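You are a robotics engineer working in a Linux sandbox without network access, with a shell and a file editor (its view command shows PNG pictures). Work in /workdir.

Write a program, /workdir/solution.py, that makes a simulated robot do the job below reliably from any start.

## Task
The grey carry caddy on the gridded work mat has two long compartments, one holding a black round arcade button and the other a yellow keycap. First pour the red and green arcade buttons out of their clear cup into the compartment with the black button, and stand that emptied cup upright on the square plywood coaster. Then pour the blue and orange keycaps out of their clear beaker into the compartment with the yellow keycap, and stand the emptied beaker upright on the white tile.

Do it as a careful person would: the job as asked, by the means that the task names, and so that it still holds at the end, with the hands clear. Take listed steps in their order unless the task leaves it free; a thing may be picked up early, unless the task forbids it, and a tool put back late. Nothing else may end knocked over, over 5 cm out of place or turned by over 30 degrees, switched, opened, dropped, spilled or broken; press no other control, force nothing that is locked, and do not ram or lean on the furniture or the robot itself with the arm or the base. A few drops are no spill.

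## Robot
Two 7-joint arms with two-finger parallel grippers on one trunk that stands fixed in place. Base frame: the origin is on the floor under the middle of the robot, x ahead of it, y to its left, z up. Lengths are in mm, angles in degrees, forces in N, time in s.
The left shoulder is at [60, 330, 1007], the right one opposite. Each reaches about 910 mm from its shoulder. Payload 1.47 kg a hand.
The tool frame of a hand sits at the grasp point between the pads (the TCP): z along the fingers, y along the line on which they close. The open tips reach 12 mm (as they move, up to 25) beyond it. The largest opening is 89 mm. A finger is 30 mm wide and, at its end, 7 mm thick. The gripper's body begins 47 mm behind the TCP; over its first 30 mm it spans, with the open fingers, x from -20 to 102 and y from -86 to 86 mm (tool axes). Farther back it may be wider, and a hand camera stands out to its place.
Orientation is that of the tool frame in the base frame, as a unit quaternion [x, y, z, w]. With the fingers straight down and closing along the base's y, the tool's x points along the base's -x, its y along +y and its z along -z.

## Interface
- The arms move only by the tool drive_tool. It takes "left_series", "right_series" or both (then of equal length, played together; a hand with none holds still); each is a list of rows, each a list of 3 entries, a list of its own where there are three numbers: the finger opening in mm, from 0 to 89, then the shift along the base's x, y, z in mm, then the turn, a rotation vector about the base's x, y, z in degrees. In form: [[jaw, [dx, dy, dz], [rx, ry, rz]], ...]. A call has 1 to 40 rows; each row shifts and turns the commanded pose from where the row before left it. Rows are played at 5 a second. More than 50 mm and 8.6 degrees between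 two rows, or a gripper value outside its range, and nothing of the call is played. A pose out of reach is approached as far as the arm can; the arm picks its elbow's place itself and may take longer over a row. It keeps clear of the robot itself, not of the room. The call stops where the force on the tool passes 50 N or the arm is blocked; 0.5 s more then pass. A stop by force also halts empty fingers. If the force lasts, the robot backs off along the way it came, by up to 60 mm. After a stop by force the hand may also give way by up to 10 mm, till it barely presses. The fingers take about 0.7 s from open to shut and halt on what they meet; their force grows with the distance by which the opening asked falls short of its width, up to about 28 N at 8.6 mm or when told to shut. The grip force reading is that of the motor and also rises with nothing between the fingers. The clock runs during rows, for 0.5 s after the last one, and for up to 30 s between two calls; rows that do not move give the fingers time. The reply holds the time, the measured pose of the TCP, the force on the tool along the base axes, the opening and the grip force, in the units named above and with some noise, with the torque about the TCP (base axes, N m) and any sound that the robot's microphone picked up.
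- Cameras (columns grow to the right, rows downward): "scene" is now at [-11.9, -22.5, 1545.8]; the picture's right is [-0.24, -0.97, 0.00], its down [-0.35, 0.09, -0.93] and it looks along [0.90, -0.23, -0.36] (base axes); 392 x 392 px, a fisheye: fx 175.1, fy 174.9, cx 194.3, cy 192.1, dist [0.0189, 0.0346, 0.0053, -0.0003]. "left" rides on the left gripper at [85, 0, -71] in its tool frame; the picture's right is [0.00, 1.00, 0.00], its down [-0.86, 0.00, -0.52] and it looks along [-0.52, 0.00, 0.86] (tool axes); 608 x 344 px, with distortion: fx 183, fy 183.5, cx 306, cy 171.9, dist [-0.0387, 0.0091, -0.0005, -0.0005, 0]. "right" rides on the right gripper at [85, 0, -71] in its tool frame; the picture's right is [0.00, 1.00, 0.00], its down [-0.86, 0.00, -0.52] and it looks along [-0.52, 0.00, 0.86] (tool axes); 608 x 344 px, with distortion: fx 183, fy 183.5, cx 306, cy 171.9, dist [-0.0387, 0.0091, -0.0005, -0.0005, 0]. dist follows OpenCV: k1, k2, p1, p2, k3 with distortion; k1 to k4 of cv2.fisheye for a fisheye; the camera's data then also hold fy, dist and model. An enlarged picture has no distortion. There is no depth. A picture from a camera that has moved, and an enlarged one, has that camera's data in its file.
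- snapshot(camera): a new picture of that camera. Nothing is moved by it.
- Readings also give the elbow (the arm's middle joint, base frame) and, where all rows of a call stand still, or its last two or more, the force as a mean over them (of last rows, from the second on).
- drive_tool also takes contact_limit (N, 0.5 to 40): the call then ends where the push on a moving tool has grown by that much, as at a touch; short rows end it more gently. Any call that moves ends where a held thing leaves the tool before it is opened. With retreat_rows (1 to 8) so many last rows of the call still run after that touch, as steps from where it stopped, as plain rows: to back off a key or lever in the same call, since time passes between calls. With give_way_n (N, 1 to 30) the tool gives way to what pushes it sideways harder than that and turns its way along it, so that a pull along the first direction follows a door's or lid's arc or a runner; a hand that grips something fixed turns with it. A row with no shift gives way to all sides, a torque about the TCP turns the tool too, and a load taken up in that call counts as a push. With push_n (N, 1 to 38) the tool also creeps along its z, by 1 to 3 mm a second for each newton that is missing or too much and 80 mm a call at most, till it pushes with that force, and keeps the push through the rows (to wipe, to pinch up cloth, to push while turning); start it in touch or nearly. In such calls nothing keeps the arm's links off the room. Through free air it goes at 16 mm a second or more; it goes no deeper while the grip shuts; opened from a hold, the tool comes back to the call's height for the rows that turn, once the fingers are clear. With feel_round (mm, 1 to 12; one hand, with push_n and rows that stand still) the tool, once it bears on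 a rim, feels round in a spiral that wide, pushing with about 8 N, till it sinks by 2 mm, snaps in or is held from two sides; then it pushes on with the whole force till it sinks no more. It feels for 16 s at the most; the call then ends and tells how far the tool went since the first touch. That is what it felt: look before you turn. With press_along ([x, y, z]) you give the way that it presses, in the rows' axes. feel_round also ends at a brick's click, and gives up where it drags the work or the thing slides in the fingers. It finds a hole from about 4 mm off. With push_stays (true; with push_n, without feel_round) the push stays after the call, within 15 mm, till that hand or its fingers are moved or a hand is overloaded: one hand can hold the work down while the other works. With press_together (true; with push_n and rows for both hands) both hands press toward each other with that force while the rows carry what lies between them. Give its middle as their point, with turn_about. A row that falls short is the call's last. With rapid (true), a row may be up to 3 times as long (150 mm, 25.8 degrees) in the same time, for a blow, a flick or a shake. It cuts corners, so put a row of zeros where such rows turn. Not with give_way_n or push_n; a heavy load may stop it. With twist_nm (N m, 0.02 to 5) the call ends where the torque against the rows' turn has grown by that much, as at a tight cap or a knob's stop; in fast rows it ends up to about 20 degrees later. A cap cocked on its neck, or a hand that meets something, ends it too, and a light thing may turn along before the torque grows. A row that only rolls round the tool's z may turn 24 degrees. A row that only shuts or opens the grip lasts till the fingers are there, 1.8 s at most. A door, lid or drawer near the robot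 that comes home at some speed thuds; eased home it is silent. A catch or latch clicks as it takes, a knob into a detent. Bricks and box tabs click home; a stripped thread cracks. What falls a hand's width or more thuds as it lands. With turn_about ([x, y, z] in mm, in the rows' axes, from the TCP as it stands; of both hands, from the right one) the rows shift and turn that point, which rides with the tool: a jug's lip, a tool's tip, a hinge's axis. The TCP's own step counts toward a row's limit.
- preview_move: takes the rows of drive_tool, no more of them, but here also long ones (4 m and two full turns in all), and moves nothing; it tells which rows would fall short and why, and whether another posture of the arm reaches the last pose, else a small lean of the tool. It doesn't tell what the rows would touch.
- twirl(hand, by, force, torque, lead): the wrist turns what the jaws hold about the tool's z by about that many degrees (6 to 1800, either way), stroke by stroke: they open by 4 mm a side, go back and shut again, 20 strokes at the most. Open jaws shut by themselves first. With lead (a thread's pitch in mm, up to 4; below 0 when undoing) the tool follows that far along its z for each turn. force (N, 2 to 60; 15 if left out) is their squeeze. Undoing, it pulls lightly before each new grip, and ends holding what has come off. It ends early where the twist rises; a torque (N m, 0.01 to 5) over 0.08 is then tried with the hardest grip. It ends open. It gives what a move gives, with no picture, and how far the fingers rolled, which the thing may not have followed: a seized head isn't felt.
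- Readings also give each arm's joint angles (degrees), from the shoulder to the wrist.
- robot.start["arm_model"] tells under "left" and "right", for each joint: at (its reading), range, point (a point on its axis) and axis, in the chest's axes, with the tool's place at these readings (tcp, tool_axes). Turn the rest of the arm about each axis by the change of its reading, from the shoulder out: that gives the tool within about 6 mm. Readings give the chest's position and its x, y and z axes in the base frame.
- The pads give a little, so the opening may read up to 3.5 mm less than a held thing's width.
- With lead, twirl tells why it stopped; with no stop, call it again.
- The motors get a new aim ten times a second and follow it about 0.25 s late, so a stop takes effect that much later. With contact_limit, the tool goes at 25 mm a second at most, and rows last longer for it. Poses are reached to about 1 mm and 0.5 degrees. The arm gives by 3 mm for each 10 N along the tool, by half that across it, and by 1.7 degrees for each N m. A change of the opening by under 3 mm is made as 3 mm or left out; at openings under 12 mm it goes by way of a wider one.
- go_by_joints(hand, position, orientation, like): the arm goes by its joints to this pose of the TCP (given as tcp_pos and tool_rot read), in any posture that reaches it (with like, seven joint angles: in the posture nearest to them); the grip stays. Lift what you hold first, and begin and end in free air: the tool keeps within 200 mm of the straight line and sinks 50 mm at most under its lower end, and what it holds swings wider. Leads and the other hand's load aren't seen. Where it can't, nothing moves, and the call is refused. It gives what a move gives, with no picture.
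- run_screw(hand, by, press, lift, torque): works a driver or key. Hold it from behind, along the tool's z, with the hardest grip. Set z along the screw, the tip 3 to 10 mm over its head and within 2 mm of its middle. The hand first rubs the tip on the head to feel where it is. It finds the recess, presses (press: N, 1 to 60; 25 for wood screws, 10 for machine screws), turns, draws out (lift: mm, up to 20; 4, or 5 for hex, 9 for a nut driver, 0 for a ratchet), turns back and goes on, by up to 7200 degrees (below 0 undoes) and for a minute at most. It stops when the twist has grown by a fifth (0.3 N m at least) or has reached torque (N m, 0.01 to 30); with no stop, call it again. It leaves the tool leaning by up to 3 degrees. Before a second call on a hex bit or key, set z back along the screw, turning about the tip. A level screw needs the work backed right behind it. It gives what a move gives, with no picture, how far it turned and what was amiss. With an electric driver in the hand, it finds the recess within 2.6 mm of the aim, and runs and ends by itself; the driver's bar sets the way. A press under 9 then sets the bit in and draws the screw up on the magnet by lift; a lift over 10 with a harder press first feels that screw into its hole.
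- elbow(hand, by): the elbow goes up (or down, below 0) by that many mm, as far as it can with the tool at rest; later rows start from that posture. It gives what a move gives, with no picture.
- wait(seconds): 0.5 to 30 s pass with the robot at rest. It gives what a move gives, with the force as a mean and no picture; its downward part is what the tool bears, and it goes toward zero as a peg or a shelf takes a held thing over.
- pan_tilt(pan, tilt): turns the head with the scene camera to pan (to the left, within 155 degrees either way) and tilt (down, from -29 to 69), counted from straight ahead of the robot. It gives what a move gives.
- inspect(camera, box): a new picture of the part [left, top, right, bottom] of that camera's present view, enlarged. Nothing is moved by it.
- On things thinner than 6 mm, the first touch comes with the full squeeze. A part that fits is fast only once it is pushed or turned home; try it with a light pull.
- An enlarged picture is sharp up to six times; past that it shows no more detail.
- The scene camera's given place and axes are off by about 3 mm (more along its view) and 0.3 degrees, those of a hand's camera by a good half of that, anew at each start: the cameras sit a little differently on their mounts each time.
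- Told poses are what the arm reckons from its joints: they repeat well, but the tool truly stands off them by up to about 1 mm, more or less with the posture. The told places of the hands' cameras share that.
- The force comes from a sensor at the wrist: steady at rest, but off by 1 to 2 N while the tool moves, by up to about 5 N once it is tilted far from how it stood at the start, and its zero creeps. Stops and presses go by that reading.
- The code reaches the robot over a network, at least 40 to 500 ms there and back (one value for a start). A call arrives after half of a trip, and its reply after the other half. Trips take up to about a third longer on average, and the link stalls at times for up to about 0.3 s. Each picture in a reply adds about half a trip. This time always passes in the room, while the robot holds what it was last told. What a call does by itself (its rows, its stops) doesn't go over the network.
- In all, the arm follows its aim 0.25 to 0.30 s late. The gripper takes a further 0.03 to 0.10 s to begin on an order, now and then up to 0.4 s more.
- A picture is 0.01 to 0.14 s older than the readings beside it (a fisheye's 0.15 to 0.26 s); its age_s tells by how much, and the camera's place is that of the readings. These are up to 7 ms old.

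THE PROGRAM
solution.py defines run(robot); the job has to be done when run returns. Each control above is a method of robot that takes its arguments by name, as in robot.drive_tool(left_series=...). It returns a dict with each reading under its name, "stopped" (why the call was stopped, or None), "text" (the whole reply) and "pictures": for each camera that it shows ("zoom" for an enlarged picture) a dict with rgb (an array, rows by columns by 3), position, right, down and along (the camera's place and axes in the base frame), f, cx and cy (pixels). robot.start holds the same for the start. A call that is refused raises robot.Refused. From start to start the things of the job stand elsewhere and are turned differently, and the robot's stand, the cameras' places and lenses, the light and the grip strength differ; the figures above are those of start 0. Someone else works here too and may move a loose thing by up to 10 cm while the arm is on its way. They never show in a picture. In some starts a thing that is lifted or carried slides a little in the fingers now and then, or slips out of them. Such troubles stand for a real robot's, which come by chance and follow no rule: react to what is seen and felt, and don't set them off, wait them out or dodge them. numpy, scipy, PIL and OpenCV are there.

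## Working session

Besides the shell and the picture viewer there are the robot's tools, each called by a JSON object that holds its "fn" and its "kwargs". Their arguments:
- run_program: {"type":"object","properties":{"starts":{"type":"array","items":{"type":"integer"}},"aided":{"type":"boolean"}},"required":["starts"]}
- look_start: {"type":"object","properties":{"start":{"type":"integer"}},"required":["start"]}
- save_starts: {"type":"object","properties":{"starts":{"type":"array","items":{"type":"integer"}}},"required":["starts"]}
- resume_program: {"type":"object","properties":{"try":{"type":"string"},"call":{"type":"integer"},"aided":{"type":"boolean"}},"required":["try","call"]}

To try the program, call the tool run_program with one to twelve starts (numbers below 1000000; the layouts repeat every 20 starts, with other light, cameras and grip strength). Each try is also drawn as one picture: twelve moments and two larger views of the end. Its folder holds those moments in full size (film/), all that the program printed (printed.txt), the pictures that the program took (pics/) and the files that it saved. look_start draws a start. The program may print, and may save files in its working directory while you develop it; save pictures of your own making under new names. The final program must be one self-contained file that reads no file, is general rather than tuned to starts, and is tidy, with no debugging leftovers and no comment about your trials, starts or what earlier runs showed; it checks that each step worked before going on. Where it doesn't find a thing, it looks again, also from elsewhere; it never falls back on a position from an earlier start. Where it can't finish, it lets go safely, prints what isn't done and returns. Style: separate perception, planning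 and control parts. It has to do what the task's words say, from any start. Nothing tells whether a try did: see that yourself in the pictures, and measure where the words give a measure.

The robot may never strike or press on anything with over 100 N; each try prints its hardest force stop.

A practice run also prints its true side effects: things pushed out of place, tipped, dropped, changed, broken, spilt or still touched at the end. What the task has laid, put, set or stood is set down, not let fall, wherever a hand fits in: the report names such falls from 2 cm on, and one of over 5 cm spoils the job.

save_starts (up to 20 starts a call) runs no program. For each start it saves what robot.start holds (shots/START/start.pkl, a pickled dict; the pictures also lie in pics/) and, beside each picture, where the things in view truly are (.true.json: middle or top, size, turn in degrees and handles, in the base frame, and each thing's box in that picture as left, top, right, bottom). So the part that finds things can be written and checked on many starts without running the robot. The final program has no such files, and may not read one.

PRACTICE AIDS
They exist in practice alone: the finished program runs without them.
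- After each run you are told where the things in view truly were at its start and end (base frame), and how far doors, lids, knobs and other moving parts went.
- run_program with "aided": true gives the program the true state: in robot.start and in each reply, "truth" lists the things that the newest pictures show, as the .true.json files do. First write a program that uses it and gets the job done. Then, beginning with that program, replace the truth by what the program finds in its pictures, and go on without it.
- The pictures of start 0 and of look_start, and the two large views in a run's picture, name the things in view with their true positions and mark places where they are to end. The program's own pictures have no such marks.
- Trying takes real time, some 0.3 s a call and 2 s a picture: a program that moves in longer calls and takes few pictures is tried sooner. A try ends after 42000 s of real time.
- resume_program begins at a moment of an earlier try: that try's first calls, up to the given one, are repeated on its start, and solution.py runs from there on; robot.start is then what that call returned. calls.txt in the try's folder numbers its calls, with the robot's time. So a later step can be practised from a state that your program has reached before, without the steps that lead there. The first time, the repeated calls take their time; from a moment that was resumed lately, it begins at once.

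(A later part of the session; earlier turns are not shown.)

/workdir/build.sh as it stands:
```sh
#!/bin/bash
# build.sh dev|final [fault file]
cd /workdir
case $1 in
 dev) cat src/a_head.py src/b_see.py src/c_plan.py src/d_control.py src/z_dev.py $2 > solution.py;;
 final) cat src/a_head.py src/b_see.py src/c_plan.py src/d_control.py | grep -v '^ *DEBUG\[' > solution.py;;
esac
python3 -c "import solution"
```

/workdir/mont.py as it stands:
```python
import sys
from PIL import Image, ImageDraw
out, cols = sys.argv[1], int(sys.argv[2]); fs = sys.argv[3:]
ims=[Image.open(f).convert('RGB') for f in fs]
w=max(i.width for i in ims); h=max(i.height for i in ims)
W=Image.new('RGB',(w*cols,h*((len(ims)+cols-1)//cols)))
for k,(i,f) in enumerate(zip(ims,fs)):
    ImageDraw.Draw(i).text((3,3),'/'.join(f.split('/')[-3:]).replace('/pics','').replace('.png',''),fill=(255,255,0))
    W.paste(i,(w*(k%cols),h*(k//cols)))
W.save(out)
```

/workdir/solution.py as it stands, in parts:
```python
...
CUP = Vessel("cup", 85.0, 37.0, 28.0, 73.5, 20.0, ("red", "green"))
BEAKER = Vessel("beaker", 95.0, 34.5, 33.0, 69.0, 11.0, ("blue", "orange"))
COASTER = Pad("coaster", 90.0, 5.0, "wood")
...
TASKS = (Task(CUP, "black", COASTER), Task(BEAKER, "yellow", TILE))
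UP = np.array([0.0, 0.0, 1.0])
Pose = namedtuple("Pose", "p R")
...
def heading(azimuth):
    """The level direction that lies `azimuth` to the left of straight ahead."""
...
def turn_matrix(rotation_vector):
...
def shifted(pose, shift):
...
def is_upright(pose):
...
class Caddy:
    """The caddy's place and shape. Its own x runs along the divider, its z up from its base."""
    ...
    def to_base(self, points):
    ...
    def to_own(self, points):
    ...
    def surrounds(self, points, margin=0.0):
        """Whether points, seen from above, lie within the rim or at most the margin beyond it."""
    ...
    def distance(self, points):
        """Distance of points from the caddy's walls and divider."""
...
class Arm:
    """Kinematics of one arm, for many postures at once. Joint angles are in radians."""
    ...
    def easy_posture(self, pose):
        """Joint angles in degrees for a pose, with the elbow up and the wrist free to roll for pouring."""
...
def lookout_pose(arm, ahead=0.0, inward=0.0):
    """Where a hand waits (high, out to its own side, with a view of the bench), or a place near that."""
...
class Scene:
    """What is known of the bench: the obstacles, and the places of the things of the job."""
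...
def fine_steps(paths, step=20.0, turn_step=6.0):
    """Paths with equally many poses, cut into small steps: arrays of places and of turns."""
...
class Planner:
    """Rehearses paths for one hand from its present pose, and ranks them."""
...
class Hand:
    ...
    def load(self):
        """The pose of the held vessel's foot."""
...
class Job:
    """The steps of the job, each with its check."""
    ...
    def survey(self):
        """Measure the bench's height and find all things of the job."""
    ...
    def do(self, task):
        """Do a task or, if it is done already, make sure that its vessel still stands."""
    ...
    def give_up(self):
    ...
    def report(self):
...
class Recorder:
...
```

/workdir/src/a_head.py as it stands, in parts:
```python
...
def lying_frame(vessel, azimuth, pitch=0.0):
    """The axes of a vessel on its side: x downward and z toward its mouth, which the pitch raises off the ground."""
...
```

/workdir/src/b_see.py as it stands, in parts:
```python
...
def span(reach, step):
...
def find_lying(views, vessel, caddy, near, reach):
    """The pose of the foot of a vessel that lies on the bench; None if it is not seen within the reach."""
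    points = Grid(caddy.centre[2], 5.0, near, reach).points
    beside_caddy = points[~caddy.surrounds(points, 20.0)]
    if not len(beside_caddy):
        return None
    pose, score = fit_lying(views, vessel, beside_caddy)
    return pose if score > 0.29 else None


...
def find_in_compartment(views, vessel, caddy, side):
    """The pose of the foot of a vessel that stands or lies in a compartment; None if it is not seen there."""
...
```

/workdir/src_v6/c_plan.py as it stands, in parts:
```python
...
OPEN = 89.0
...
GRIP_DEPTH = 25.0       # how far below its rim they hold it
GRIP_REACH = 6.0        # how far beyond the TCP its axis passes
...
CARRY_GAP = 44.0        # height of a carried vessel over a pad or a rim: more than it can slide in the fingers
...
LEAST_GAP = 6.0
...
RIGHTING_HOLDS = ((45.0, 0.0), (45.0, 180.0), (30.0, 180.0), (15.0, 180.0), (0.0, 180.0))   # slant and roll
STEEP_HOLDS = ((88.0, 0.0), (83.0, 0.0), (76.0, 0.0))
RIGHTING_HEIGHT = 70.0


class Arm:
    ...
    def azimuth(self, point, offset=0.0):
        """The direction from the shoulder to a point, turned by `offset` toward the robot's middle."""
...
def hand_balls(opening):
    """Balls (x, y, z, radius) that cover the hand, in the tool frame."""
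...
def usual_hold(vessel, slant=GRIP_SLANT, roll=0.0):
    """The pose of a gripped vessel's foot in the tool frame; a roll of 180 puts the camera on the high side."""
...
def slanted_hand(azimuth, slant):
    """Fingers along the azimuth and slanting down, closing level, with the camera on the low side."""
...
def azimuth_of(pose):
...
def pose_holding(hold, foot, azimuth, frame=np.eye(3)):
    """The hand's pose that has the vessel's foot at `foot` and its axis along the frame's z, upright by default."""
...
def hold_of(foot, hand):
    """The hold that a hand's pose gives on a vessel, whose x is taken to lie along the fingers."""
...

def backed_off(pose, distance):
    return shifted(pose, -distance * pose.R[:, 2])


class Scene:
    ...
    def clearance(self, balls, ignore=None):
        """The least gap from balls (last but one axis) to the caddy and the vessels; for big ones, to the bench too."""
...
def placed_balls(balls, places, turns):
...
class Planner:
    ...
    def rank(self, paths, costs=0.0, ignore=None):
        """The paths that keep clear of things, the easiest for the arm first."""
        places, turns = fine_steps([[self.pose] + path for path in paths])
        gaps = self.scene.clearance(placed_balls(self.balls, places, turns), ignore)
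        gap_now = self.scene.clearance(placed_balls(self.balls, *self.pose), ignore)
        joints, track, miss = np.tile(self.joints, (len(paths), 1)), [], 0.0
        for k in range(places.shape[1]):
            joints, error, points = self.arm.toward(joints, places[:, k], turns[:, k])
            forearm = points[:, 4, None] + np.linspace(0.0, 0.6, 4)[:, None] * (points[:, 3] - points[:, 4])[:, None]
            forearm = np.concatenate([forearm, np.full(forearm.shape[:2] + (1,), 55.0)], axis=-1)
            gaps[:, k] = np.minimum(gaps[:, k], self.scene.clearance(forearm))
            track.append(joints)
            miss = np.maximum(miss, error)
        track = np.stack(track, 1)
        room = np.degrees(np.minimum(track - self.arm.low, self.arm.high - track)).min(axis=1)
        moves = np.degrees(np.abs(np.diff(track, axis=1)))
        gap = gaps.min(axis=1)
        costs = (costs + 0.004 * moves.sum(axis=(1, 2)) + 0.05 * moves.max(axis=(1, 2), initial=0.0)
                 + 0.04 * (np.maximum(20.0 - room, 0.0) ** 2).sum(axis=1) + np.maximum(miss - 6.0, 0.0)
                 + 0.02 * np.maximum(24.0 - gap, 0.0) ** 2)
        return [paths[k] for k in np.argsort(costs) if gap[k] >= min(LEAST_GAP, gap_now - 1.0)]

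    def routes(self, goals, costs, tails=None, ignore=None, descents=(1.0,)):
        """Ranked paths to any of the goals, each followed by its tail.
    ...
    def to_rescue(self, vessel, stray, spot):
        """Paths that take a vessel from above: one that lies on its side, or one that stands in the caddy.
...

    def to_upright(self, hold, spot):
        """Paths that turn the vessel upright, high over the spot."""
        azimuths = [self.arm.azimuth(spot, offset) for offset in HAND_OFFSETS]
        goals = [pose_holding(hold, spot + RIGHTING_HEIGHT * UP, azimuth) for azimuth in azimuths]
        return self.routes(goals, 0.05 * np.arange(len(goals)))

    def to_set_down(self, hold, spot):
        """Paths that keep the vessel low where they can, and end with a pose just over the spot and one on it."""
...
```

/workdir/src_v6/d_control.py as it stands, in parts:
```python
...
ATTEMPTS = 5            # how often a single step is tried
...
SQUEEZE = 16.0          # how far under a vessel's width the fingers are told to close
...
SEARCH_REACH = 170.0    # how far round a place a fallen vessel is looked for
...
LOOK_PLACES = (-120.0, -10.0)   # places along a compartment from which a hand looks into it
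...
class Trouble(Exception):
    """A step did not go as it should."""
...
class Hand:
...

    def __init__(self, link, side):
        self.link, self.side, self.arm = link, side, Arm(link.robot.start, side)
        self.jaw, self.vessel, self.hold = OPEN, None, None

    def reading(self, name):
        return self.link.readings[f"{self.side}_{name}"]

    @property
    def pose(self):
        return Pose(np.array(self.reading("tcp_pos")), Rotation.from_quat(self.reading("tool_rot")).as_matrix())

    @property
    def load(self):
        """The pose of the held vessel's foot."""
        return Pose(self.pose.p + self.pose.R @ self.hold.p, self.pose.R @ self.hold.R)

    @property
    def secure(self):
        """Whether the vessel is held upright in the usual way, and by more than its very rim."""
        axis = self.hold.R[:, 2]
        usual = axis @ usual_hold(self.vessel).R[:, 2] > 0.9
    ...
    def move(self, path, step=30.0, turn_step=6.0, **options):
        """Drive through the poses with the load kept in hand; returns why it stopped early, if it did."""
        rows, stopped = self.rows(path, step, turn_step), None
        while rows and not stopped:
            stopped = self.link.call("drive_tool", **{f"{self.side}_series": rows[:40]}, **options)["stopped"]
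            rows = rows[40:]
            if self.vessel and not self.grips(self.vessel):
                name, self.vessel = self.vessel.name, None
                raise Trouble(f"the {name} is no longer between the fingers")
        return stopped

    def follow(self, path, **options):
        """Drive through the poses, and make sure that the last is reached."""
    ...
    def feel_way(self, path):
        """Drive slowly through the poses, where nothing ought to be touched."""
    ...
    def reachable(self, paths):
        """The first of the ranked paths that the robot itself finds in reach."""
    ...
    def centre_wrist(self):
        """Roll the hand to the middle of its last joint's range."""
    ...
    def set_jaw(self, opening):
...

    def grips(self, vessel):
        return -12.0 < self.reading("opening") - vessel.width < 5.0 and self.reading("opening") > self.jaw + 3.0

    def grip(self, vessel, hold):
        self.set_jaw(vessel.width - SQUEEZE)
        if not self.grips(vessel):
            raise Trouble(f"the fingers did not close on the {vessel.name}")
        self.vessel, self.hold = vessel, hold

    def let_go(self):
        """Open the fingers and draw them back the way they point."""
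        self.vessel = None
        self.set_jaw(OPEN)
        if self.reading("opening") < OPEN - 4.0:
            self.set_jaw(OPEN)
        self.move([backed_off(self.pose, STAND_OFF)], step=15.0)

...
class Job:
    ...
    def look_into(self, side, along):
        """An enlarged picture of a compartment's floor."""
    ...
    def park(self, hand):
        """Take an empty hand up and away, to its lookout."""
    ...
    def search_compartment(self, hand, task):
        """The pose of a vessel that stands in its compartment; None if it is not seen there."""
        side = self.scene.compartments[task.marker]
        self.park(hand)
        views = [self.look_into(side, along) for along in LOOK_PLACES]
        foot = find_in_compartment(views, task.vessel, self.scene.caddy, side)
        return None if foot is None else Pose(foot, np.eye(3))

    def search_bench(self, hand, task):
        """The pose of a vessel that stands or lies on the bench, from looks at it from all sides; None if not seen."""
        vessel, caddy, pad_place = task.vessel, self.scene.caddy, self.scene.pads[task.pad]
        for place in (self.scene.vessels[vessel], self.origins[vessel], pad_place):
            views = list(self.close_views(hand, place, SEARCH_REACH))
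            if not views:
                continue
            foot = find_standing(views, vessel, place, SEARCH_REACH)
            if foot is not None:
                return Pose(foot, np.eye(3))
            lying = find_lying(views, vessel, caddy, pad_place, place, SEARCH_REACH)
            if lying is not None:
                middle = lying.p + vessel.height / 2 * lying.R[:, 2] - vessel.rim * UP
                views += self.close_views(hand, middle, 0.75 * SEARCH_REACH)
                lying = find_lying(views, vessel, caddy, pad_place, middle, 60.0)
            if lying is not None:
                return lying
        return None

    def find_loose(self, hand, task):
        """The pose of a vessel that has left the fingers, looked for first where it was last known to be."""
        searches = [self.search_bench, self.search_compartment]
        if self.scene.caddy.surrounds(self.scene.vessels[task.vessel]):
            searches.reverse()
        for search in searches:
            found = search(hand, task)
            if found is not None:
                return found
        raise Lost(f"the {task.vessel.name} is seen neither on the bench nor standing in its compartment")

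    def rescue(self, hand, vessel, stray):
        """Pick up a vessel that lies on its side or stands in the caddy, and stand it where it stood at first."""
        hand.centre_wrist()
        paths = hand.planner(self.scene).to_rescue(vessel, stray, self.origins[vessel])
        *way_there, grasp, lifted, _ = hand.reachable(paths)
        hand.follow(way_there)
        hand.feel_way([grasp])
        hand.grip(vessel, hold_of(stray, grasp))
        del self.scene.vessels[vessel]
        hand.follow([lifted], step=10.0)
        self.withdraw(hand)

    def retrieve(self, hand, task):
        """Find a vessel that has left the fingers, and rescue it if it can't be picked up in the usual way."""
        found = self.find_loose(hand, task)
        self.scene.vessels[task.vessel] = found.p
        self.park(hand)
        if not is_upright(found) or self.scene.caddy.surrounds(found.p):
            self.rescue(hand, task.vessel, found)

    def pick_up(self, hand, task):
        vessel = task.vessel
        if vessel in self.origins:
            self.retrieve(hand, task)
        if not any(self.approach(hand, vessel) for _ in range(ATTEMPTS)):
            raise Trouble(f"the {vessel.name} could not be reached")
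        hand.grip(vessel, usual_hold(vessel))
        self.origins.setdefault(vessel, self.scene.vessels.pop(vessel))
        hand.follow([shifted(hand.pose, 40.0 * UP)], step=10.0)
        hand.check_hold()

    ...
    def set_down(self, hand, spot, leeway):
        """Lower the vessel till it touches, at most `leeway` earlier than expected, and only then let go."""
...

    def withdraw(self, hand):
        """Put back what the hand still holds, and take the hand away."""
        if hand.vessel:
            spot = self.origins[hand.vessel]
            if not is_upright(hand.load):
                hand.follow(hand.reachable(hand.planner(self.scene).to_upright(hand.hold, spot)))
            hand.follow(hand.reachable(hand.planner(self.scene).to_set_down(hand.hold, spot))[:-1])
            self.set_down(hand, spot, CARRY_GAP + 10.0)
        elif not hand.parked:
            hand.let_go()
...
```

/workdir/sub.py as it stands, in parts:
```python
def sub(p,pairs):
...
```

```bash
cd /workdir; cat > /tmp/e1.py <<'E'
import sys; sys.path.insert(0,'/workdir')
from sub import sub
sub('b_see.py',[('return pose if score > 0.29 else None','return pose if score > 0.31 else None')])
sub('c_plan.py',[
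("RIGHTING_HEIGHT = 70.0\n", """RIGHTING_HEIGHT = 70.0
ROUTE_POSES = 4         # how many poses of a path lead through free air to its goal
"""),
("def backed_off(pose, distance):", '''def gripped_width(vessel, hold):
    """How far a hold keeps the fingers apart."""
    axis = hold.R[:, 2]
    if abs(axis[1]) > 0.7:
        return vessel.height
    too_deep = max(vessel.height + hold.p @ axis - GRIP_DEPTH - GRIP_REACH, 0.0)
    return vessel.width - 2.0 * (vessel.rim - vessel.foot) * too_deep / vessel.height


def can_stand(hold):
    """Whether the hand stays clear of the ground when it stands its vessel there."""
    balls = placed_balls(hand_balls(OPEN), *pose_holding(hold, np.zeros(3), 0.0))
    return (balls[:, 2] - balls[:, 3]).min() > LEAST_GAP


def way_round_ends(grasp, mouth):
    """Poses down to a grasp on a lying vessel's ends, which only just fit between the fingers.

    One finger first dips behind the rim and shoves the vessel a little, so that its place is known exactly.
    """
    back = -grasp.R[:, 2]
    dipped = Pose(grasp.p + 35.0 * back, turn_matrix(12.0 * np.cross(back, mouth)) @ grasp.R)
    return [shifted(dipped, 7.0 * mouth + 30.0 * back), shifted(dipped, 7.0 * mouth), shifted(dipped, -5.0 * mouth),
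            shifted(grasp, -3.5 * mouth)]


def backed_off(pose, distance):'''),
('''    def to_upright(self, hold, spot):''', '''    def to_fish_out(self, vessel, stray):
        """Paths that take a vessel that lies in the caddy. They end with the way in, the grasp and a lifted pose.

        The hand only fits in with its fingers closing along the compartment and its camera beyond the outer wall.
        So it takes the vessel by its flanks or, where that lies lengthwise, by its ends.
        """
        caddy, mouth, across = self.scene.caddy, stray.R[:, 2], heading(self.arm.azimuth(stray.p) - 90.0)
        middle = stray.p + vessel.height / 2 * mouth
        off_divider, skew = caddy.to_own(middle)[1], (azimuth_of(stray) - caddy.yaw) % 180.0 - 90.0
        inward, lengthwise = caddy.yaw - 90.0 * np.sign(off_divider), abs(skew) > 55.0
        if not lengthwise:
            attitudes = [(np.clip(skew, -most, most), roll) for most in (12.0, 20.0) for roll in span(30.0, 10.0)]
        elif vessel.height < OPEN:
            slope = np.degrees(np.arcsin(mouth[2])) * np.sign(mouth @ heading(inward + 90.0))
            attitudes = [(skew - 90.0 * np.sign(skew), slope)]
        else:
            return []
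        goals, costs, tails = [], [], []
        for (yaw, roll), place, rise, lean in itertools.product(attitudes, (64.0, 69.0), (10.0, 18.0), (0.0, 20.0)):
            ahead = heading(inward + yaw)
            turn = turn_matrix(roll * ahead) @ slanted_hand(inward + yaw, 82.0)
            grasp = Pose(middle - rise * turn[:, 2] + (abs(off_divider) - place) * ahead, turn)
            way_in = way_round_ends(grasp, mouth) if lengthwise else [backed_off(grasp, 50.0), grasp]
            lifted = Pose(grasp.p + (Caddy.RIM + 30.0) * UP, turn_matrix(lean * across) @ turn)
            goals.append(lifted)
            costs.append(0.1 * abs(skew - yaw) + 0.1 * abs(roll) + 0.5 * rise + 0.1 * lean)
            tails.append(way_in + [lifted])
        return self.routes(goals, costs, tails, ignore=vessel)

    def to_lay_down(self, vessel, hold, spot):
        """Paths that end with the vessel on its side, its mouth rather toward the arm: just over the spot and on it."""
        offsets, rests = span(90.0, 30.0), []
        for offset in offsets:
            mouth = self.arm.azimuth(spot, offset) + 180.0
            foot = spot + vessel.foot * UP - vessel.height / 2 * heading(mouth)
            rests.append(pose_holding(hold, foot, 0.0, lying_frame(vessel, mouth)))
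        goals = [shifted(rest, CARRY_GAP * UP) for rest in rests]
        return self.routes(goals, 0.01 * np.abs(offsets), [[rest] for rest in rests])

    def to_upright(self, hold, spot):'''),
])
sub('d_control.py',[
("self.jaw, self.vessel, self.hold = OPEN, None, None","self.jaw, self.vessel, self.hold, self.width = OPEN, None, None, None"),
("if self.vessel and not self.grips(self.vessel):","if self.vessel and not self.grips:"),
(("    def grips(self, vessel):","    def let_go(self):"),'''    def grip(self, vessel, hold):
        self.width = gripped_width(vessel, hold)
        self.set_jaw(self.width - SQUEEZE)
        if not self.grips:
            raise Trouble(f"the fingers did not close on the {vessel.name}")
        self.vessel, self.hold = vessel, hold

'''),
('''    @property
    def secure(self):''','''    @property
    def grips(self):
        return -12.0 < self.reading("opening") - self.width < 5.0 and self.reading("opening") > self.jaw + 3.0

    @property
    def secure(self):'''),
(('''        """The pose of a vessel that stands in its compartment;''',"    def search_bench"),'''        """The pose of a vessel that stands or lies in its compartment; None if it is not seen there."""
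        side = self.scene.compartments[task.marker]
        self.park(hand)
        views = [self.look_into(side, along) for along in LOOK_PLACES]
        return find_in_compartment(views, task.vessel, self.scene.caddy, side)

'''),
('''        vessel, caddy, pad_place = task.vessel, self.scene.caddy, self.scene.pads[task.pad]
        for place in (self.scene.vessels[vessel], self.origins[vessel], pad_place):''','''        vessel, caddy = task.vessel, self.scene.caddy
        for place in (self.scene.vessels[vessel], self.origins[vessel], self.scene.pads[task.pad]):'''),
("find_lying(views, vessel, caddy, pad_place, place, SEARCH_REACH)","find_lying(views, vessel, caddy, place, SEARCH_REACH)"),
("find_lying(views, vessel, caddy, pad_place, middle, 60.0)","find_lying(views, vessel, caddy, middle, 60.0)"),
("neither on the bench nor standing in its compartment","neither on the bench nor in its compartment"),
(("    def rescue(self, hand, vessel, stray):","    def pick_up(self"),'''    def rescue(self, hand, vessel, stray):
        """Pick up a vessel that lies on its side or is in the caddy, and put it where it stood at first."""
        hand.centre_wrist()
        planner = hand.planner(self.scene)
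        if self.scene.caddy.surrounds(stray.p) and not is_upright(stray):
            *way, lifted = hand.reachable(planner.to_fish_out(vessel, stray))
        else:
            *way, lifted, _ = hand.reachable(planner.to_rescue(vessel, stray, self.origins[vessel]))
        hand.follow(way[:ROUTE_POSES])
        hand.feel_way(way[ROUTE_POSES:])
        hand.grip(vessel, hold_of(stray, way[-1]))
        del self.scene.vessels[vessel]
        hand.follow([lifted], step=10.0)
        self.withdraw(hand)

    def retrieve(self, hand, task):
        """Find a vessel that has left the fingers, and rescue it till it is seen standing on the bench."""
        for _ in range(ATTEMPTS):
            found = self.find_loose(hand, task)
            self.scene.vessels[task.vessel] = found.p
            self.park(hand)
            if is_upright(found) and not self.scene.caddy.surrounds(found.p):
                return
            self.rescue(hand, task.vessel, found)
        raise Trouble(f"the {task.vessel.name} could not be stood up")

'''),
(("    def withdraw(self, hand):","        elif not hand.parked:"),'''    def put_back(self, hand):
        """Put the held vessel where it stood at first: upright or, if its hold doesn't allow that, on its side."""
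        vessel, hold, spot = hand.vessel, hand.hold, self.origins[hand.vessel]
        if is_upright(hand.load) or can_stand(hold):
            if not is_upright(hand.load):
                hand.follow(hand.reachable(hand.planner(self.scene).to_upright(hold, spot)))
            paths = hand.planner(self.scene).to_set_down(hold, spot)
        else:
            paths = hand.planner(self.scene).to_lay_down(vessel, hold, spot)
        hand.follow(hand.reachable(paths)[:-1])
        self.set_down(hand, spot, CARRY_GAP + 10.0)

    def withdraw(self, hand):
        """Put back what the hand still holds, and take the hand away."""
        if hand.vessel:
            self.put_back(hand)
'''),
])
E
python3 /tmp/e1.py; ./build.sh dev; python3 - <<'E'
import sys; sys.path.insert(0,'/workdir')
from solution import *
for v in (CUP,BEAKER):
    print(v.name, gripped_width(v,usual_hold(v)), [ (round(gripped_width(v,usual_hold(v,*h)),1), can_stand(usual_hold(v,*h))) for h in RIGHTING_HOLDS+STEEP_HOLDS+((0,0),)])
E
for r in 033_start1 033_start3 033_start14 037_start94; do ./sl.sh runs/$r 0 14 | grep see | cut -c1-110; done; head -c 1500 harness.py
```

```text
cup 73.5 [(73.5, np.True_), (73.5, np.True_), (73.5, np.True_), (73.5, np.True_), (73.5, np.True_), (73.5, np.True_), (73.5, np.True_), (73.5, np.True_), (73.5, np.False_)]
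beaker 69.0 [(69.0, np.True_), (69.0, np.True_), (69.0, np.True_), (69.0, np.True_), (69.0, np.True_), (69.0, np.True_), (69.0, np.True_), (69.0, np.True_), (69.0, np.False_)]
   see find_table [] 813.0 {}
   see find_caddy [] [660. -52. 813.   0.] {'score': 0.5867449045181274}
   see find_filled ['cup'] [ 614. -331.  813.] {'score': [1.0, 0.57]}
   see find_pad ['coaster'] [ 580.  -442.5  818. ] {'score': [0.7, 0.43, 0.2, 0.76, 0.75]}
   see find_filled ['beaker'] [629. 209. 813.] {'score': [1.0, 0.35]}
   see find_pad ['tile'] [520.5 348.5 820. ] {'score': [0.69, 0.68, 0.66, 0.62, 0.56]}
   see piece_evidence [1, 'black'] 0.4 {}
   see piece_evidence [1, 'yellow'] 0.9 {}
   see piece_evidence [-1, 'black'] 1.0 {}
   see piece_evidence [-1, 'yellow'] 0.0 {}
   see find_black_side [] -1 {'score': -1.51}
   see find_filled ['cup'] [ 616. -329.  813.] {'score': [1.0, 0.49]}
   see find_table [] 810.0 {}
   see find_caddy [] [694.  46. 810.   0.] {'score': 0.3899085521697998}
   see find_filled ['cup'] [ 651. -231.  810.] {'score': [1.0, 0.57]}
   see find_pad ['coaster'] [ 529. -297.  815.] {'score': [0.7, 0.61, 0.58, 0.75, 0.73]}
   see find_filled ['beaker'] [668. 307. 810.] {'score': [1.0, 0.42]}
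   see find_pad ['tile'] [587. 443. 817.] {'score': [0.69, 0.73, 0.72, 0.53, 0.12]}
   see piece_evidence [1, 'black'] 0.1 {}
   see piece_evidence [1, 'yellow'] 1.0 {}
   see piece_evidence [-1, 'black'] 1.0 {}
   see piece_evidence [-1, 'yellow'] 0.0 {}
   see find_black_side [] -1 {'score': -1.81}
   see find_filled ['cup'] [ 651. -226.  810.] {'score': [1.0, 0.51]}
   see find_table [] 812.0 {}
   see find_caddy [] [ 700. -184.  812.    0.] {'score': 0.5367181897163391}
   see find_filled ['cup'] [ 655. -462.  812.] {'score': [1.0, 0.58]}
   see find_pad ['coaster'] [ 530.5 -465.5  817. ] {'score': [0.69, 0.41, 0.2, 0.47, 0.69]}
   see find_filled ['beaker'] [668.  76. 812.] {'score': [1.0, 0.3]}
   see find_pad ['tile'] [561.5 152.5 819. ] {'score': [0.68, 0.73, 0.71, 0.58, 0.59]}
   see piece_evidence [1, 'black'] 0.1 {}
   see piece_evidence [1, 'yellow'] 0.9 {}
   see piece_evidence [-1, 'black'] 0.3 {}
   see piece_evidence [-1, 'yellow'] 0.0 {}
   see find_black_side [] -1 {'score': -1.1}
   see find_filled ['cup'] [ 657. -462.  812.] {'score': [1.0, 0.48]}
   see find_table [] 811.0 {}
import time
from data import *
DEBUG={}; LY=-1
exec(open('/workdir/src/a_head.py').read()+open('/workdir/src/b_see.py').read()+open('/workdir/src/c_plan.py').read())
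np.set_printoptions(precision=1,suppress=True,linewidth=220)
def V(s): return View(s.pic(), s['cam']!='scene' and not s['zoom'])
def tcaddy(s): return np.r_[np.mean([t['top'][:2] for t in s['T']['caddy']],axis=0),813]
def tpos(s,thing): return np.array(s['T'][NAMES[thing.name]][0]['centre'])
RUNS=sorted(r for r in glob.glob('/workdir/runs/*') if os.path.exists(r+'/log.jsonl'))
```

```bash
cd /workdir; cat > src/fault_s.py <<'E'

# ---- resume harness: the emptied vessel is already in its compartment
def run(robot):
    global REC
    REC = Recorder(robot)
    job = Job(REC); sc = job.scene
    task = TASKS[1] if robot.start['time_s'] > 240 else TASKS[0]
    real = Job.locate_filled
    Job.locate_filled = lambda job, vessel, first=(): real(job, vessel, first) if vessel is BEAKER and task is TASKS[0] else None
    try:
        job.survey()
        Job.locate_filled = real
        side = sc.compartments[task.marker]
        job.origins = {task.vessel: sc.caddy.to_base((-45.0, side * 275.0, 0.0))}
        sc.vessels[task.vessel] = sc.caddy.to_base((0.0, side * 110.0, 0.0))
        if task is TASKS[1]: sc.vessels[CUP] = sc.pads[COASTER]
        job.poured.add(task)
        job.do(task); job.report()
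    except Trouble as t: print('gave up', t); job.give_up()
    finally: REC.log.close()
RECOVERIES = 2
_fish = Planner.to_fish_out
def fish(self, vessel, stray):
    c = self.scene.caddy; paths = _fish(self, vessel, stray)
    print('STRAY', c.to_own(stray.p + vessel.height / 2 * stray.R[:, 2]).round(), 'az', round(azimuth_of(stray)), 'slope', round(np.degrees(np.arcsin(stray.R[2, 2]))), len(paths), 'paths')
    if paths: print('  best', c.to_own(paths[0][-2].p).round(), paths[0][-2].R[:, 2].round(2), paths[0][-2].R[:, 1].round(2))
    return paths
Planner.to_fish_out = fish
E
./build.sh dev src/fault_s.py; cat > /tmp/t9.py <<'E'
import sys,time,pickle; sys.path.insert(0,'/workdir')
from solution import *
import solution
st=pickle.load(open(sorted(__import__('glob').glob('/workdir/shots/*/start.pkl'))[0],'rb'))
arm=Arm(st,'right'); sc=Scene(); sc.table=811.
for cy in (-184,50):
  sc.caddy=Caddy((700,cy,811),0)
  pose=lookout_pose(arm); j=arm.easy_posture(pose); 
  roll=-arm.inward*j[-1]; pose=Pose(pose.p,pose.R@turn_matrix(roll*UP)); j[-1]=0
  P=Planner(arm,sc,pose,j,hand_balls(OPEN))
  for x,y,az,pitch in ((0,-62,90,0),(0,-62,270,0),(-100,-70,70,16),(100,-60,120,0),(-130,-60,90,0),(0,-45,0,0),(-68,-79,180,0),(60,-60,200,8),(0,-60,45,0),(-110,-60,0,0)):
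    f=lying_frame(CUP,az,pitch); mid=sc.caddy.to_base((x,y,37+42*np.sin(np.radians(pitch))))
    t=time.time(); print(cy,x,y,az,pitch,end=' '); P.to_fish_out(CUP,Pose(mid-42.5*f[:,2],f)); print('  t',round(time.time()-t,1))
E
python3 /tmp/t9.py
```

```text
-184 0 -62 90 0 STRAY [  0. -62.  37.] az 90 slope 6 128 paths
  best [  0. -65.  47.] [ 0.    0.14 -0.99] [-1.  0.  0.]
  t 1.6
-184 0 -62 270 0 STRAY [  0. -62.  37.] az -90 slope 6 128 paths
  best [  0. -65.  47.] [ 0.    0.14 -0.99] [-1.  0.  0.]
  t 1.4
-184 -100 -70 70 16 STRAY [-100.  -70.   49.] az 70 slope 22 0 paths
  t 1.2
-184 100 -60 120 0 STRAY [100. -60.  37.] az 120 slope 6 0 paths
  t 1.5
-184 -130 -60 90 0 STRAY [-130.  -60.   37.] az 90 slope 6 0 paths
  t 1.4
-184 0 -45 0 0 STRAY [  0. -45.  37.] az 0 slope 6 16 paths
  best [ -5. -65.  46.] [ 0.1   0.14 -0.98] [-0.99  0.   -0.11]
  t 0.2
-184 -68 -79 180 0 STRAY [-68. -79.  37.] az 180 slope 6 16 paths
  best [-63. -65.  46.] [-0.1   0.14 -0.98] [-0.99  0.    0.11]
  t 0.2
-184 60 -60 200 8 STRAY [ 60. -60.  43.] az -160 slope 14 0 paths
  t 0.2
-184 0 -60 45 0 STRAY [  0. -60.  37.] az 45 slope 6 32 paths
  best [ -4. -66.  55.] [ 0.2   0.1  -0.98] [-0.96  0.2  -0.17]
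  t 1.1
-184 -110 -60 0 0 STRAY [-110.  -60.   37.] az 0 slope 6 0 paths
  t 0.1
50 0 -62 90 0 STRAY [  0. -62.  37.] az 90 slope 6 128 paths
  best [ -2. -65.  47.] [ 0.17  0.14 -0.98] [-0.98  0.   -0.17]
  t 1.2
50 0 -62 270 0 STRAY [  0. -62.  37.] az -90 slope 6 128 paths
  best [ -2. -65.  47.] [ 0.17  0.14 -0.98] [-0.98  0.   -0.17]
  t 1.5
50 -100 -70 70 16 STRAY [-100.  -70.   49.] az 70 slope 22 0 paths
  t 1.3
50 100 -60 120 0 STRAY [100. -60.  37.] az 120 slope 6 0 paths
  t 1.6
50 -130 -60 90 0 STRAY [-130.  -60.   37.] az 90 slope 6 0 paths
  t 1.0
50 0 -45 0 0 STRAY [  0. -45.  37.] az 0 slope 6 16 paths
  best [ -5. -65.  46.] [ 0.1   0.14 -0.98] [-0.99  0.   -0.11]
  t 0.2
50 -68 -79 180 0 STRAY [-68. -79.  37.] az 180 slope 6 16 paths
  best [-63. -65.  46.] [-0.1   0.14 -0.98] [-0.99  0.    0.11]
  t 0.2
50 60 -60 200 8 STRAY [ 60. -60.  43.] az -160 slope 14 0 paths
  t 0.3
50 0 -60 45 0 STRAY [  0. -60.  37.] az 45 slope 6 32 paths
  best [ -4. -66.  55.] [ 0.2   0.1  -0.98] [-0.96  0.2  -0.17]
  t 1.2
50 -110 -60 0 0 STRAY [-110.  -60.   37.] az 0 slope 6 0 paths
  t 0.2
```

```bash
cd /workdir; cat > /tmp/t10.py <<'E'
import sys,time,pickle; sys.path.insert(0,'/workdir')
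from solution import *
np.set_printoptions(precision=0,suppress=True,linewidth=200)
st=pickle.load(open(sorted(__import__('glob').glob('/workdir/shots/*/start.pkl'))[0],'rb'))
arm=Arm(st,'right'); sc=Scene(); sc.table=811.
sc.caddy=Caddy((700,-184,811),0)
pose=lookout_pose(arm); j=arm.easy_posture(pose); 
roll=-arm.inward*j[-1]; pose=Pose(pose.p,pose.R@turn_matrix(roll*UP)); j[-1]=0
P=Planner(arm,sc,pose,j,hand_balls(OPEN))
B=hand_balls(OPEN)
def routes(goals,costs,tails,ignore):
    out=[]
    for g,t in zip(goals,tails):
        pl,tu=fine_steps([[g]+t]); b=placed_balls(B,pl,tu)[0]
        d=sc.caddy.distance(b[...,:3])-b[...,3]; k,i=np.unravel_index(d.argmin(),d.shape)
        out.append((round(d.min(),1),k,B[i].tolist(),sc.caddy.to_own(b[k,i,:3]).round().tolist(),sc.caddy.to_own(t[-2].p).round().tolist(),t[-2].R[:,2].round(2).tolist(),t[-2].R[:,1].round(2).tolist()))
    for o in sorted(out,reverse=True)[:3]: print('   ',o)
    return []
P.routes=routes
for x,y,az,pitch in ((-100,-70,70,16),(100,-60,120,0),(-130,-60,90,0),(60,-60,200,8),(-110,-60,0,0)):
    f=lying_frame(CUP,az,pitch); mid=sc.caddy.to_base((x,y,37+42*np.sin(np.radians(pitch))))
    P.to_fish_out(CUP,Pose(mid-42.5*f[:,2],f))
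E
python3 /tmp/t10.py | sed 's/np.float64//g; s/np.int64//g'; python3 mont.py view/a.png 2 runs/040_start130/pics/150_zoom.png runs/040_start130/pics/158_zoom.png runs/042_start14/film/0[6-7]*.png
```

```text
    ((5.9), (7), [0.0, -18.0, -80.0, 38.0], [-68.0, -85.0, 141.0], [-96.0, -67.0, 66.0], [-0.14, 0.17, -0.98], [-0.96, 0.2, 0.17])
    ((5.9), (7), [0.0, -18.0, -80.0, 38.0], [-68.0, -85.0, 141.0], [-96.0, -67.0, 66.0], [-0.14, 0.17, -0.98], [-0.96, 0.2, 0.17])
    ((3.6), (7), [0.0, -18.0, -80.0, 38.0], [-69.0, -83.0, 133.0], [-97.0, -66.0, 58.0], [-0.14, 0.17, -0.98], [-0.96, 0.2, 0.17])
STRAY [-100.  -70.   49.] az 70 slope 22 0 paths
    ((1.3), (7), [0.0, 18.0, -80.0, 38.0], [70.0, -84.0, 129.0], [98.0, -67.0, 55.0], [0.14, 0.17, -0.98], [-0.96, -0.2, -0.17])
    ((1.3), (7), [0.0, 18.0, -80.0, 38.0], [70.0, -84.0, 129.0], [98.0, -67.0, 55.0], [0.14, 0.17, -0.98], [-0.96, -0.2, -0.17])
    ((-2.5), (7), [0.0, -68.5, -68.0, 20.0], [156.0, -63.0, 125.0], [99.0, -66.0, 47.0], [0.14, 0.17, -0.98], [-0.96, -0.2, -0.17])
STRAY [100. -60.  37.] az 120 slope 6 0 paths
    ((-6.5), (8), [8.0, 49.5, 12.0, 8.0], [-170.0, -73.0, 66.0], [-121.0, -67.0, 52.0], [-0.5, 0.14, -0.86], [-0.87, 0.0, 0.5])
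    ((-6.5), (8), [8.0, 49.5, 12.0, 8.0], [-170.0, -73.0, 66.0], [-121.0, -67.0, 52.0], [-0.5, 0.14, -0.86], [-0.87, 0.0, 0.5])
    ((-6.5), (8), [8.0, 49.5, 12.0, 8.0], [-170.0, -78.0, 66.0], [-121.0, -72.0, 52.0], [-0.5, 0.14, -0.86], [-0.87, 0.0, 0.5])
STRAY [-130.  -60.   37.] az 90 slope 6 0 paths
    ((1.5), (9), [0.0, -68.5, -68.0, 20.0], [150.0, -51.0, 117.0], [69.0, -68.0, 52.0], [-0.27, 0.05, -0.96], [-0.91, -0.33, 0.24])
    ((1.5), (9), [0.0, -68.5, -68.0, 20.0], [150.0, -51.0, 117.0], [69.0, -68.0, 52.0], [-0.27, 0.05, -0.96], [-0.91, -0.33, 0.24])
    ((0.8), (10), [89.0, 0.0, -82.0, 22.0], [119.0, -151.0, 126.0], [69.0, -63.0, 59.0], [-0.27, 0.05, -0.96], [-0.91, -0.33, 0.24])
STRAY [ 60. -60.  43.] az -160 slope 14 0 paths
    ((-20.0), (10), [0.0, 56.5, -40.0, 20.0], [-175.0, -74.0, 103.0], [-115.0, -67.0, 54.0], [0.1, 0.14, -0.98], [-0.99, 0.0, -0.11])
    ((-20.0), (10), [0.0, 56.5, -40.0, 20.0], [-175.0, -79.0, 103.0], [-115.0, -72.0, 54.0], [0.1, 0.14, -0.98], [-0.99, 0.0, -0.11])
    ((-20.0), (9), [0.0, 56.5, -40.0, 20.0], [-173.0, -75.0, 111.0], [-115.0, -65.0, 46.0], [0.1, 0.14, -0.98], [-0.99, 0.0, -0.11])
STRAY [-110.  -60.   37.] az 0 slope 6 0 paths
```

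View /workdir/view/a.png

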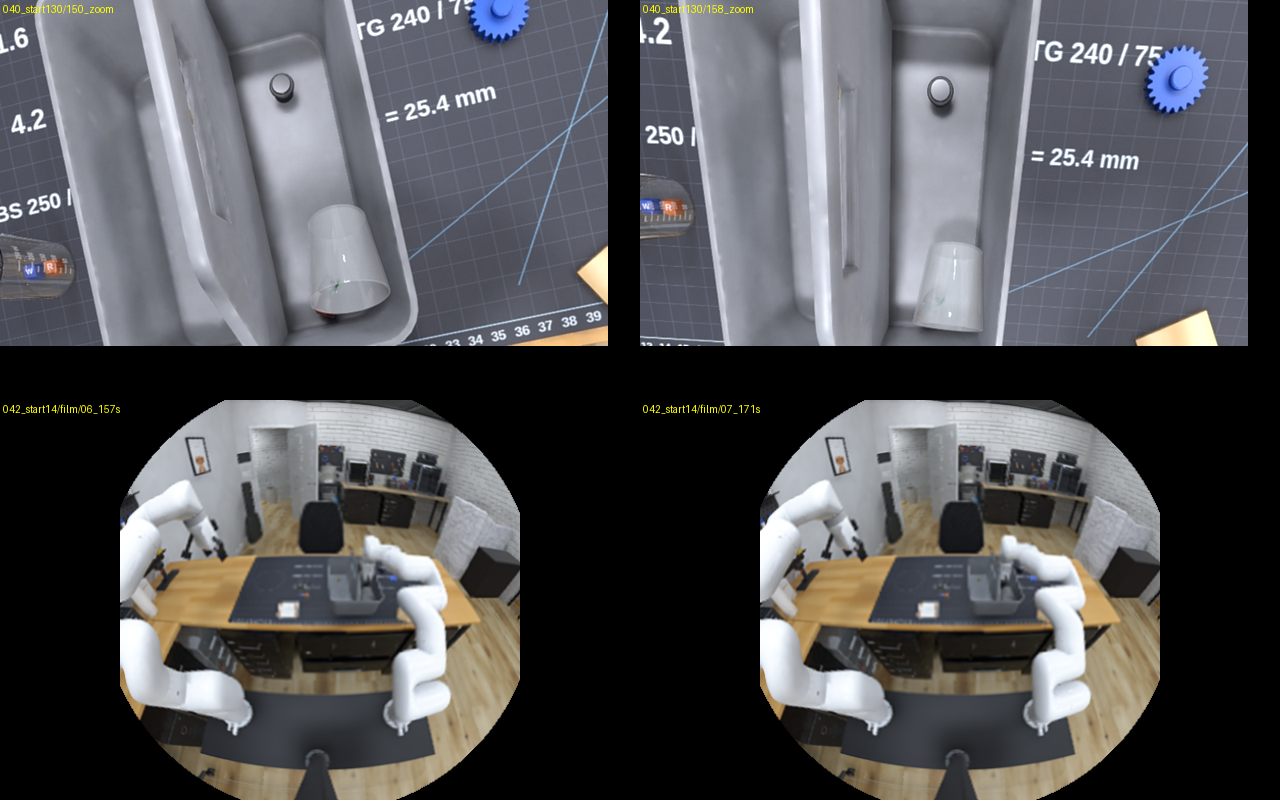

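```bash
cd /workdir; cat > /tmp/e2.py <<'E'
import sys; sys.path.insert(0,'/workdir')
from sub import sub
sub('c_plan.py',[
('''        """The paths that keep clear of things, the easiest for the arm first."""
        places, turns = fine_steps([[self.pose] + path for path in paths])
        gaps = self.scene.clearance(placed_balls(self.balls, places, turns), ignore)
''','''        """The paths that keep clear of things, the easiest for the arm first.

        No gap is asked for inside the caddy, where the hand feels its way.
        """
        places, turns = fine_steps([[self.pose] + path for path in paths])
        inside = self.scene.caddy.surrounds(places) & (places[..., 2] < self.scene.table + Caddy.RIM)
        gaps = self.scene.clearance(placed_balls(self.balls, places, turns), ignore) + LEAST_GAP * inside
'''),
])
E
python3 /tmp/e2.py; ./build.sh dev src/fault_s.py; python3 /tmp/t9.py | grep STRAY | head -10
```

```text
-184 0 -62 90 0 STRAY [  0. -62.  37.] az 90 slope 6 352 paths
-184 0 -62 270 0 STRAY [  0. -62.  37.] az -90 slope 6 352 paths
-184 -100 -70 70 16 STRAY [-100.  -70.   49.] az 70 slope 22 24 paths
-184 100 -60 120 0 STRAY [100. -60.  37.] az 120 slope 6 8 paths
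-184 -130 -60 90 0 STRAY [-130.  -60.   37.] az 90 slope 6 0 paths
-184 0 -45 0 0 STRAY [  0. -45.  37.] az 0 slope 6 32 paths
-184 -68 -79 180 0 STRAY [-68. -79.  37.] az 180 slope 6 32 paths
-184 60 -60 200 8 STRAY [ 60. -60.  43.] az -160 slope 14 16 paths
-184 0 -60 45 0 STRAY [  0. -60.  37.] az 45 slope 6 176 paths
-184 -110 -60 0 0 STRAY [-110.  -60.   37.] az 0 slope 6 0 paths
```

{"fn": "resume_program", "kwargs": {"try": "037_start94", "call": 56}}

```text
start 94: the program ran to its end; ended at 493 s after 176 calls; force stops 0; side effects: none; picture: runs/043_start94/film.png
truly, at the start (base frame, mm): empty measuring cup middle [655.0, -463.0, 856.0], turned -90.0 degrees; caddy top [700.0, -242.0, 817.0], turned 0.0 degrees; arcade button middle [655.0, -450.0, 827.0], turned -90.0 degrees; arcade button middle [655.0, -476.0, 827.0], turned -90.0 degrees; plywood coaster middle [528.0, -465.0, 815.0], turned 158.0 degrees; lab beaker middle [668.0, 77.0, 860.0], turned 0.0 degrees; caddy top [700.0, -125.0, 817.0], turned 0.0 degrees; transfer tile middle [565.0, 153.0, 816.0], turned 91.0 degrees
truly, at the end (base frame, mm): empty measuring cup middle [533.0, -466.0, 861.0], turned 163.0 degrees; caddy top [700.0, -242.0, 817.0], turned 0.0 degrees; arcade button middle [576.0, -269.0, 827.0], turned 17.0 degrees; arcade button middle [590.0, -204.0, 827.0], turned -84.0 degrees; plywood coaster middle [528.0, -465.0, 815.0], turned 158.0 degrees; lab beaker middle [668.0, 77.0, 860.0], turned 0.0 degrees; caddy top [700.0, -125.0, 817.0], turned 0.0 degrees; transfer tile middle [565.0, 153.0, 816.0], turned 91.0 degrees; carry caddy middle [700.0, -183.0, 918.0], turned 0.0 degrees
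truly, parts that move: end cabinet first drawer slides from 0 (shut) to 383 (open) mm: 0 at the start, 0 to 0 on the way, 0 at the end; wide cabinet first drawer slides from 0 (shut) to 317 (open) mm: 0 at the start, 0 to 0 on the way, 0 at the end
STRAY [  8. -60.  43.] az 88 slope -6 400 paths
  best [  7. -65.  53.] [ 0.    0.14 -0.99] [-1.    0.03  0.  ]
Trying again, because the cup is no longer between the fingers.
STRAY [-54. -65.  43.] az 100 slope -6 272 paths
  best [-54. -65.  53.] [-0.02  0.14 -0.99] [-0.98 -0.17  0.  ]
Not done: pouring the beaker into the compartment with the yellow piece.
Not done: standing the beaker on the tile.
```

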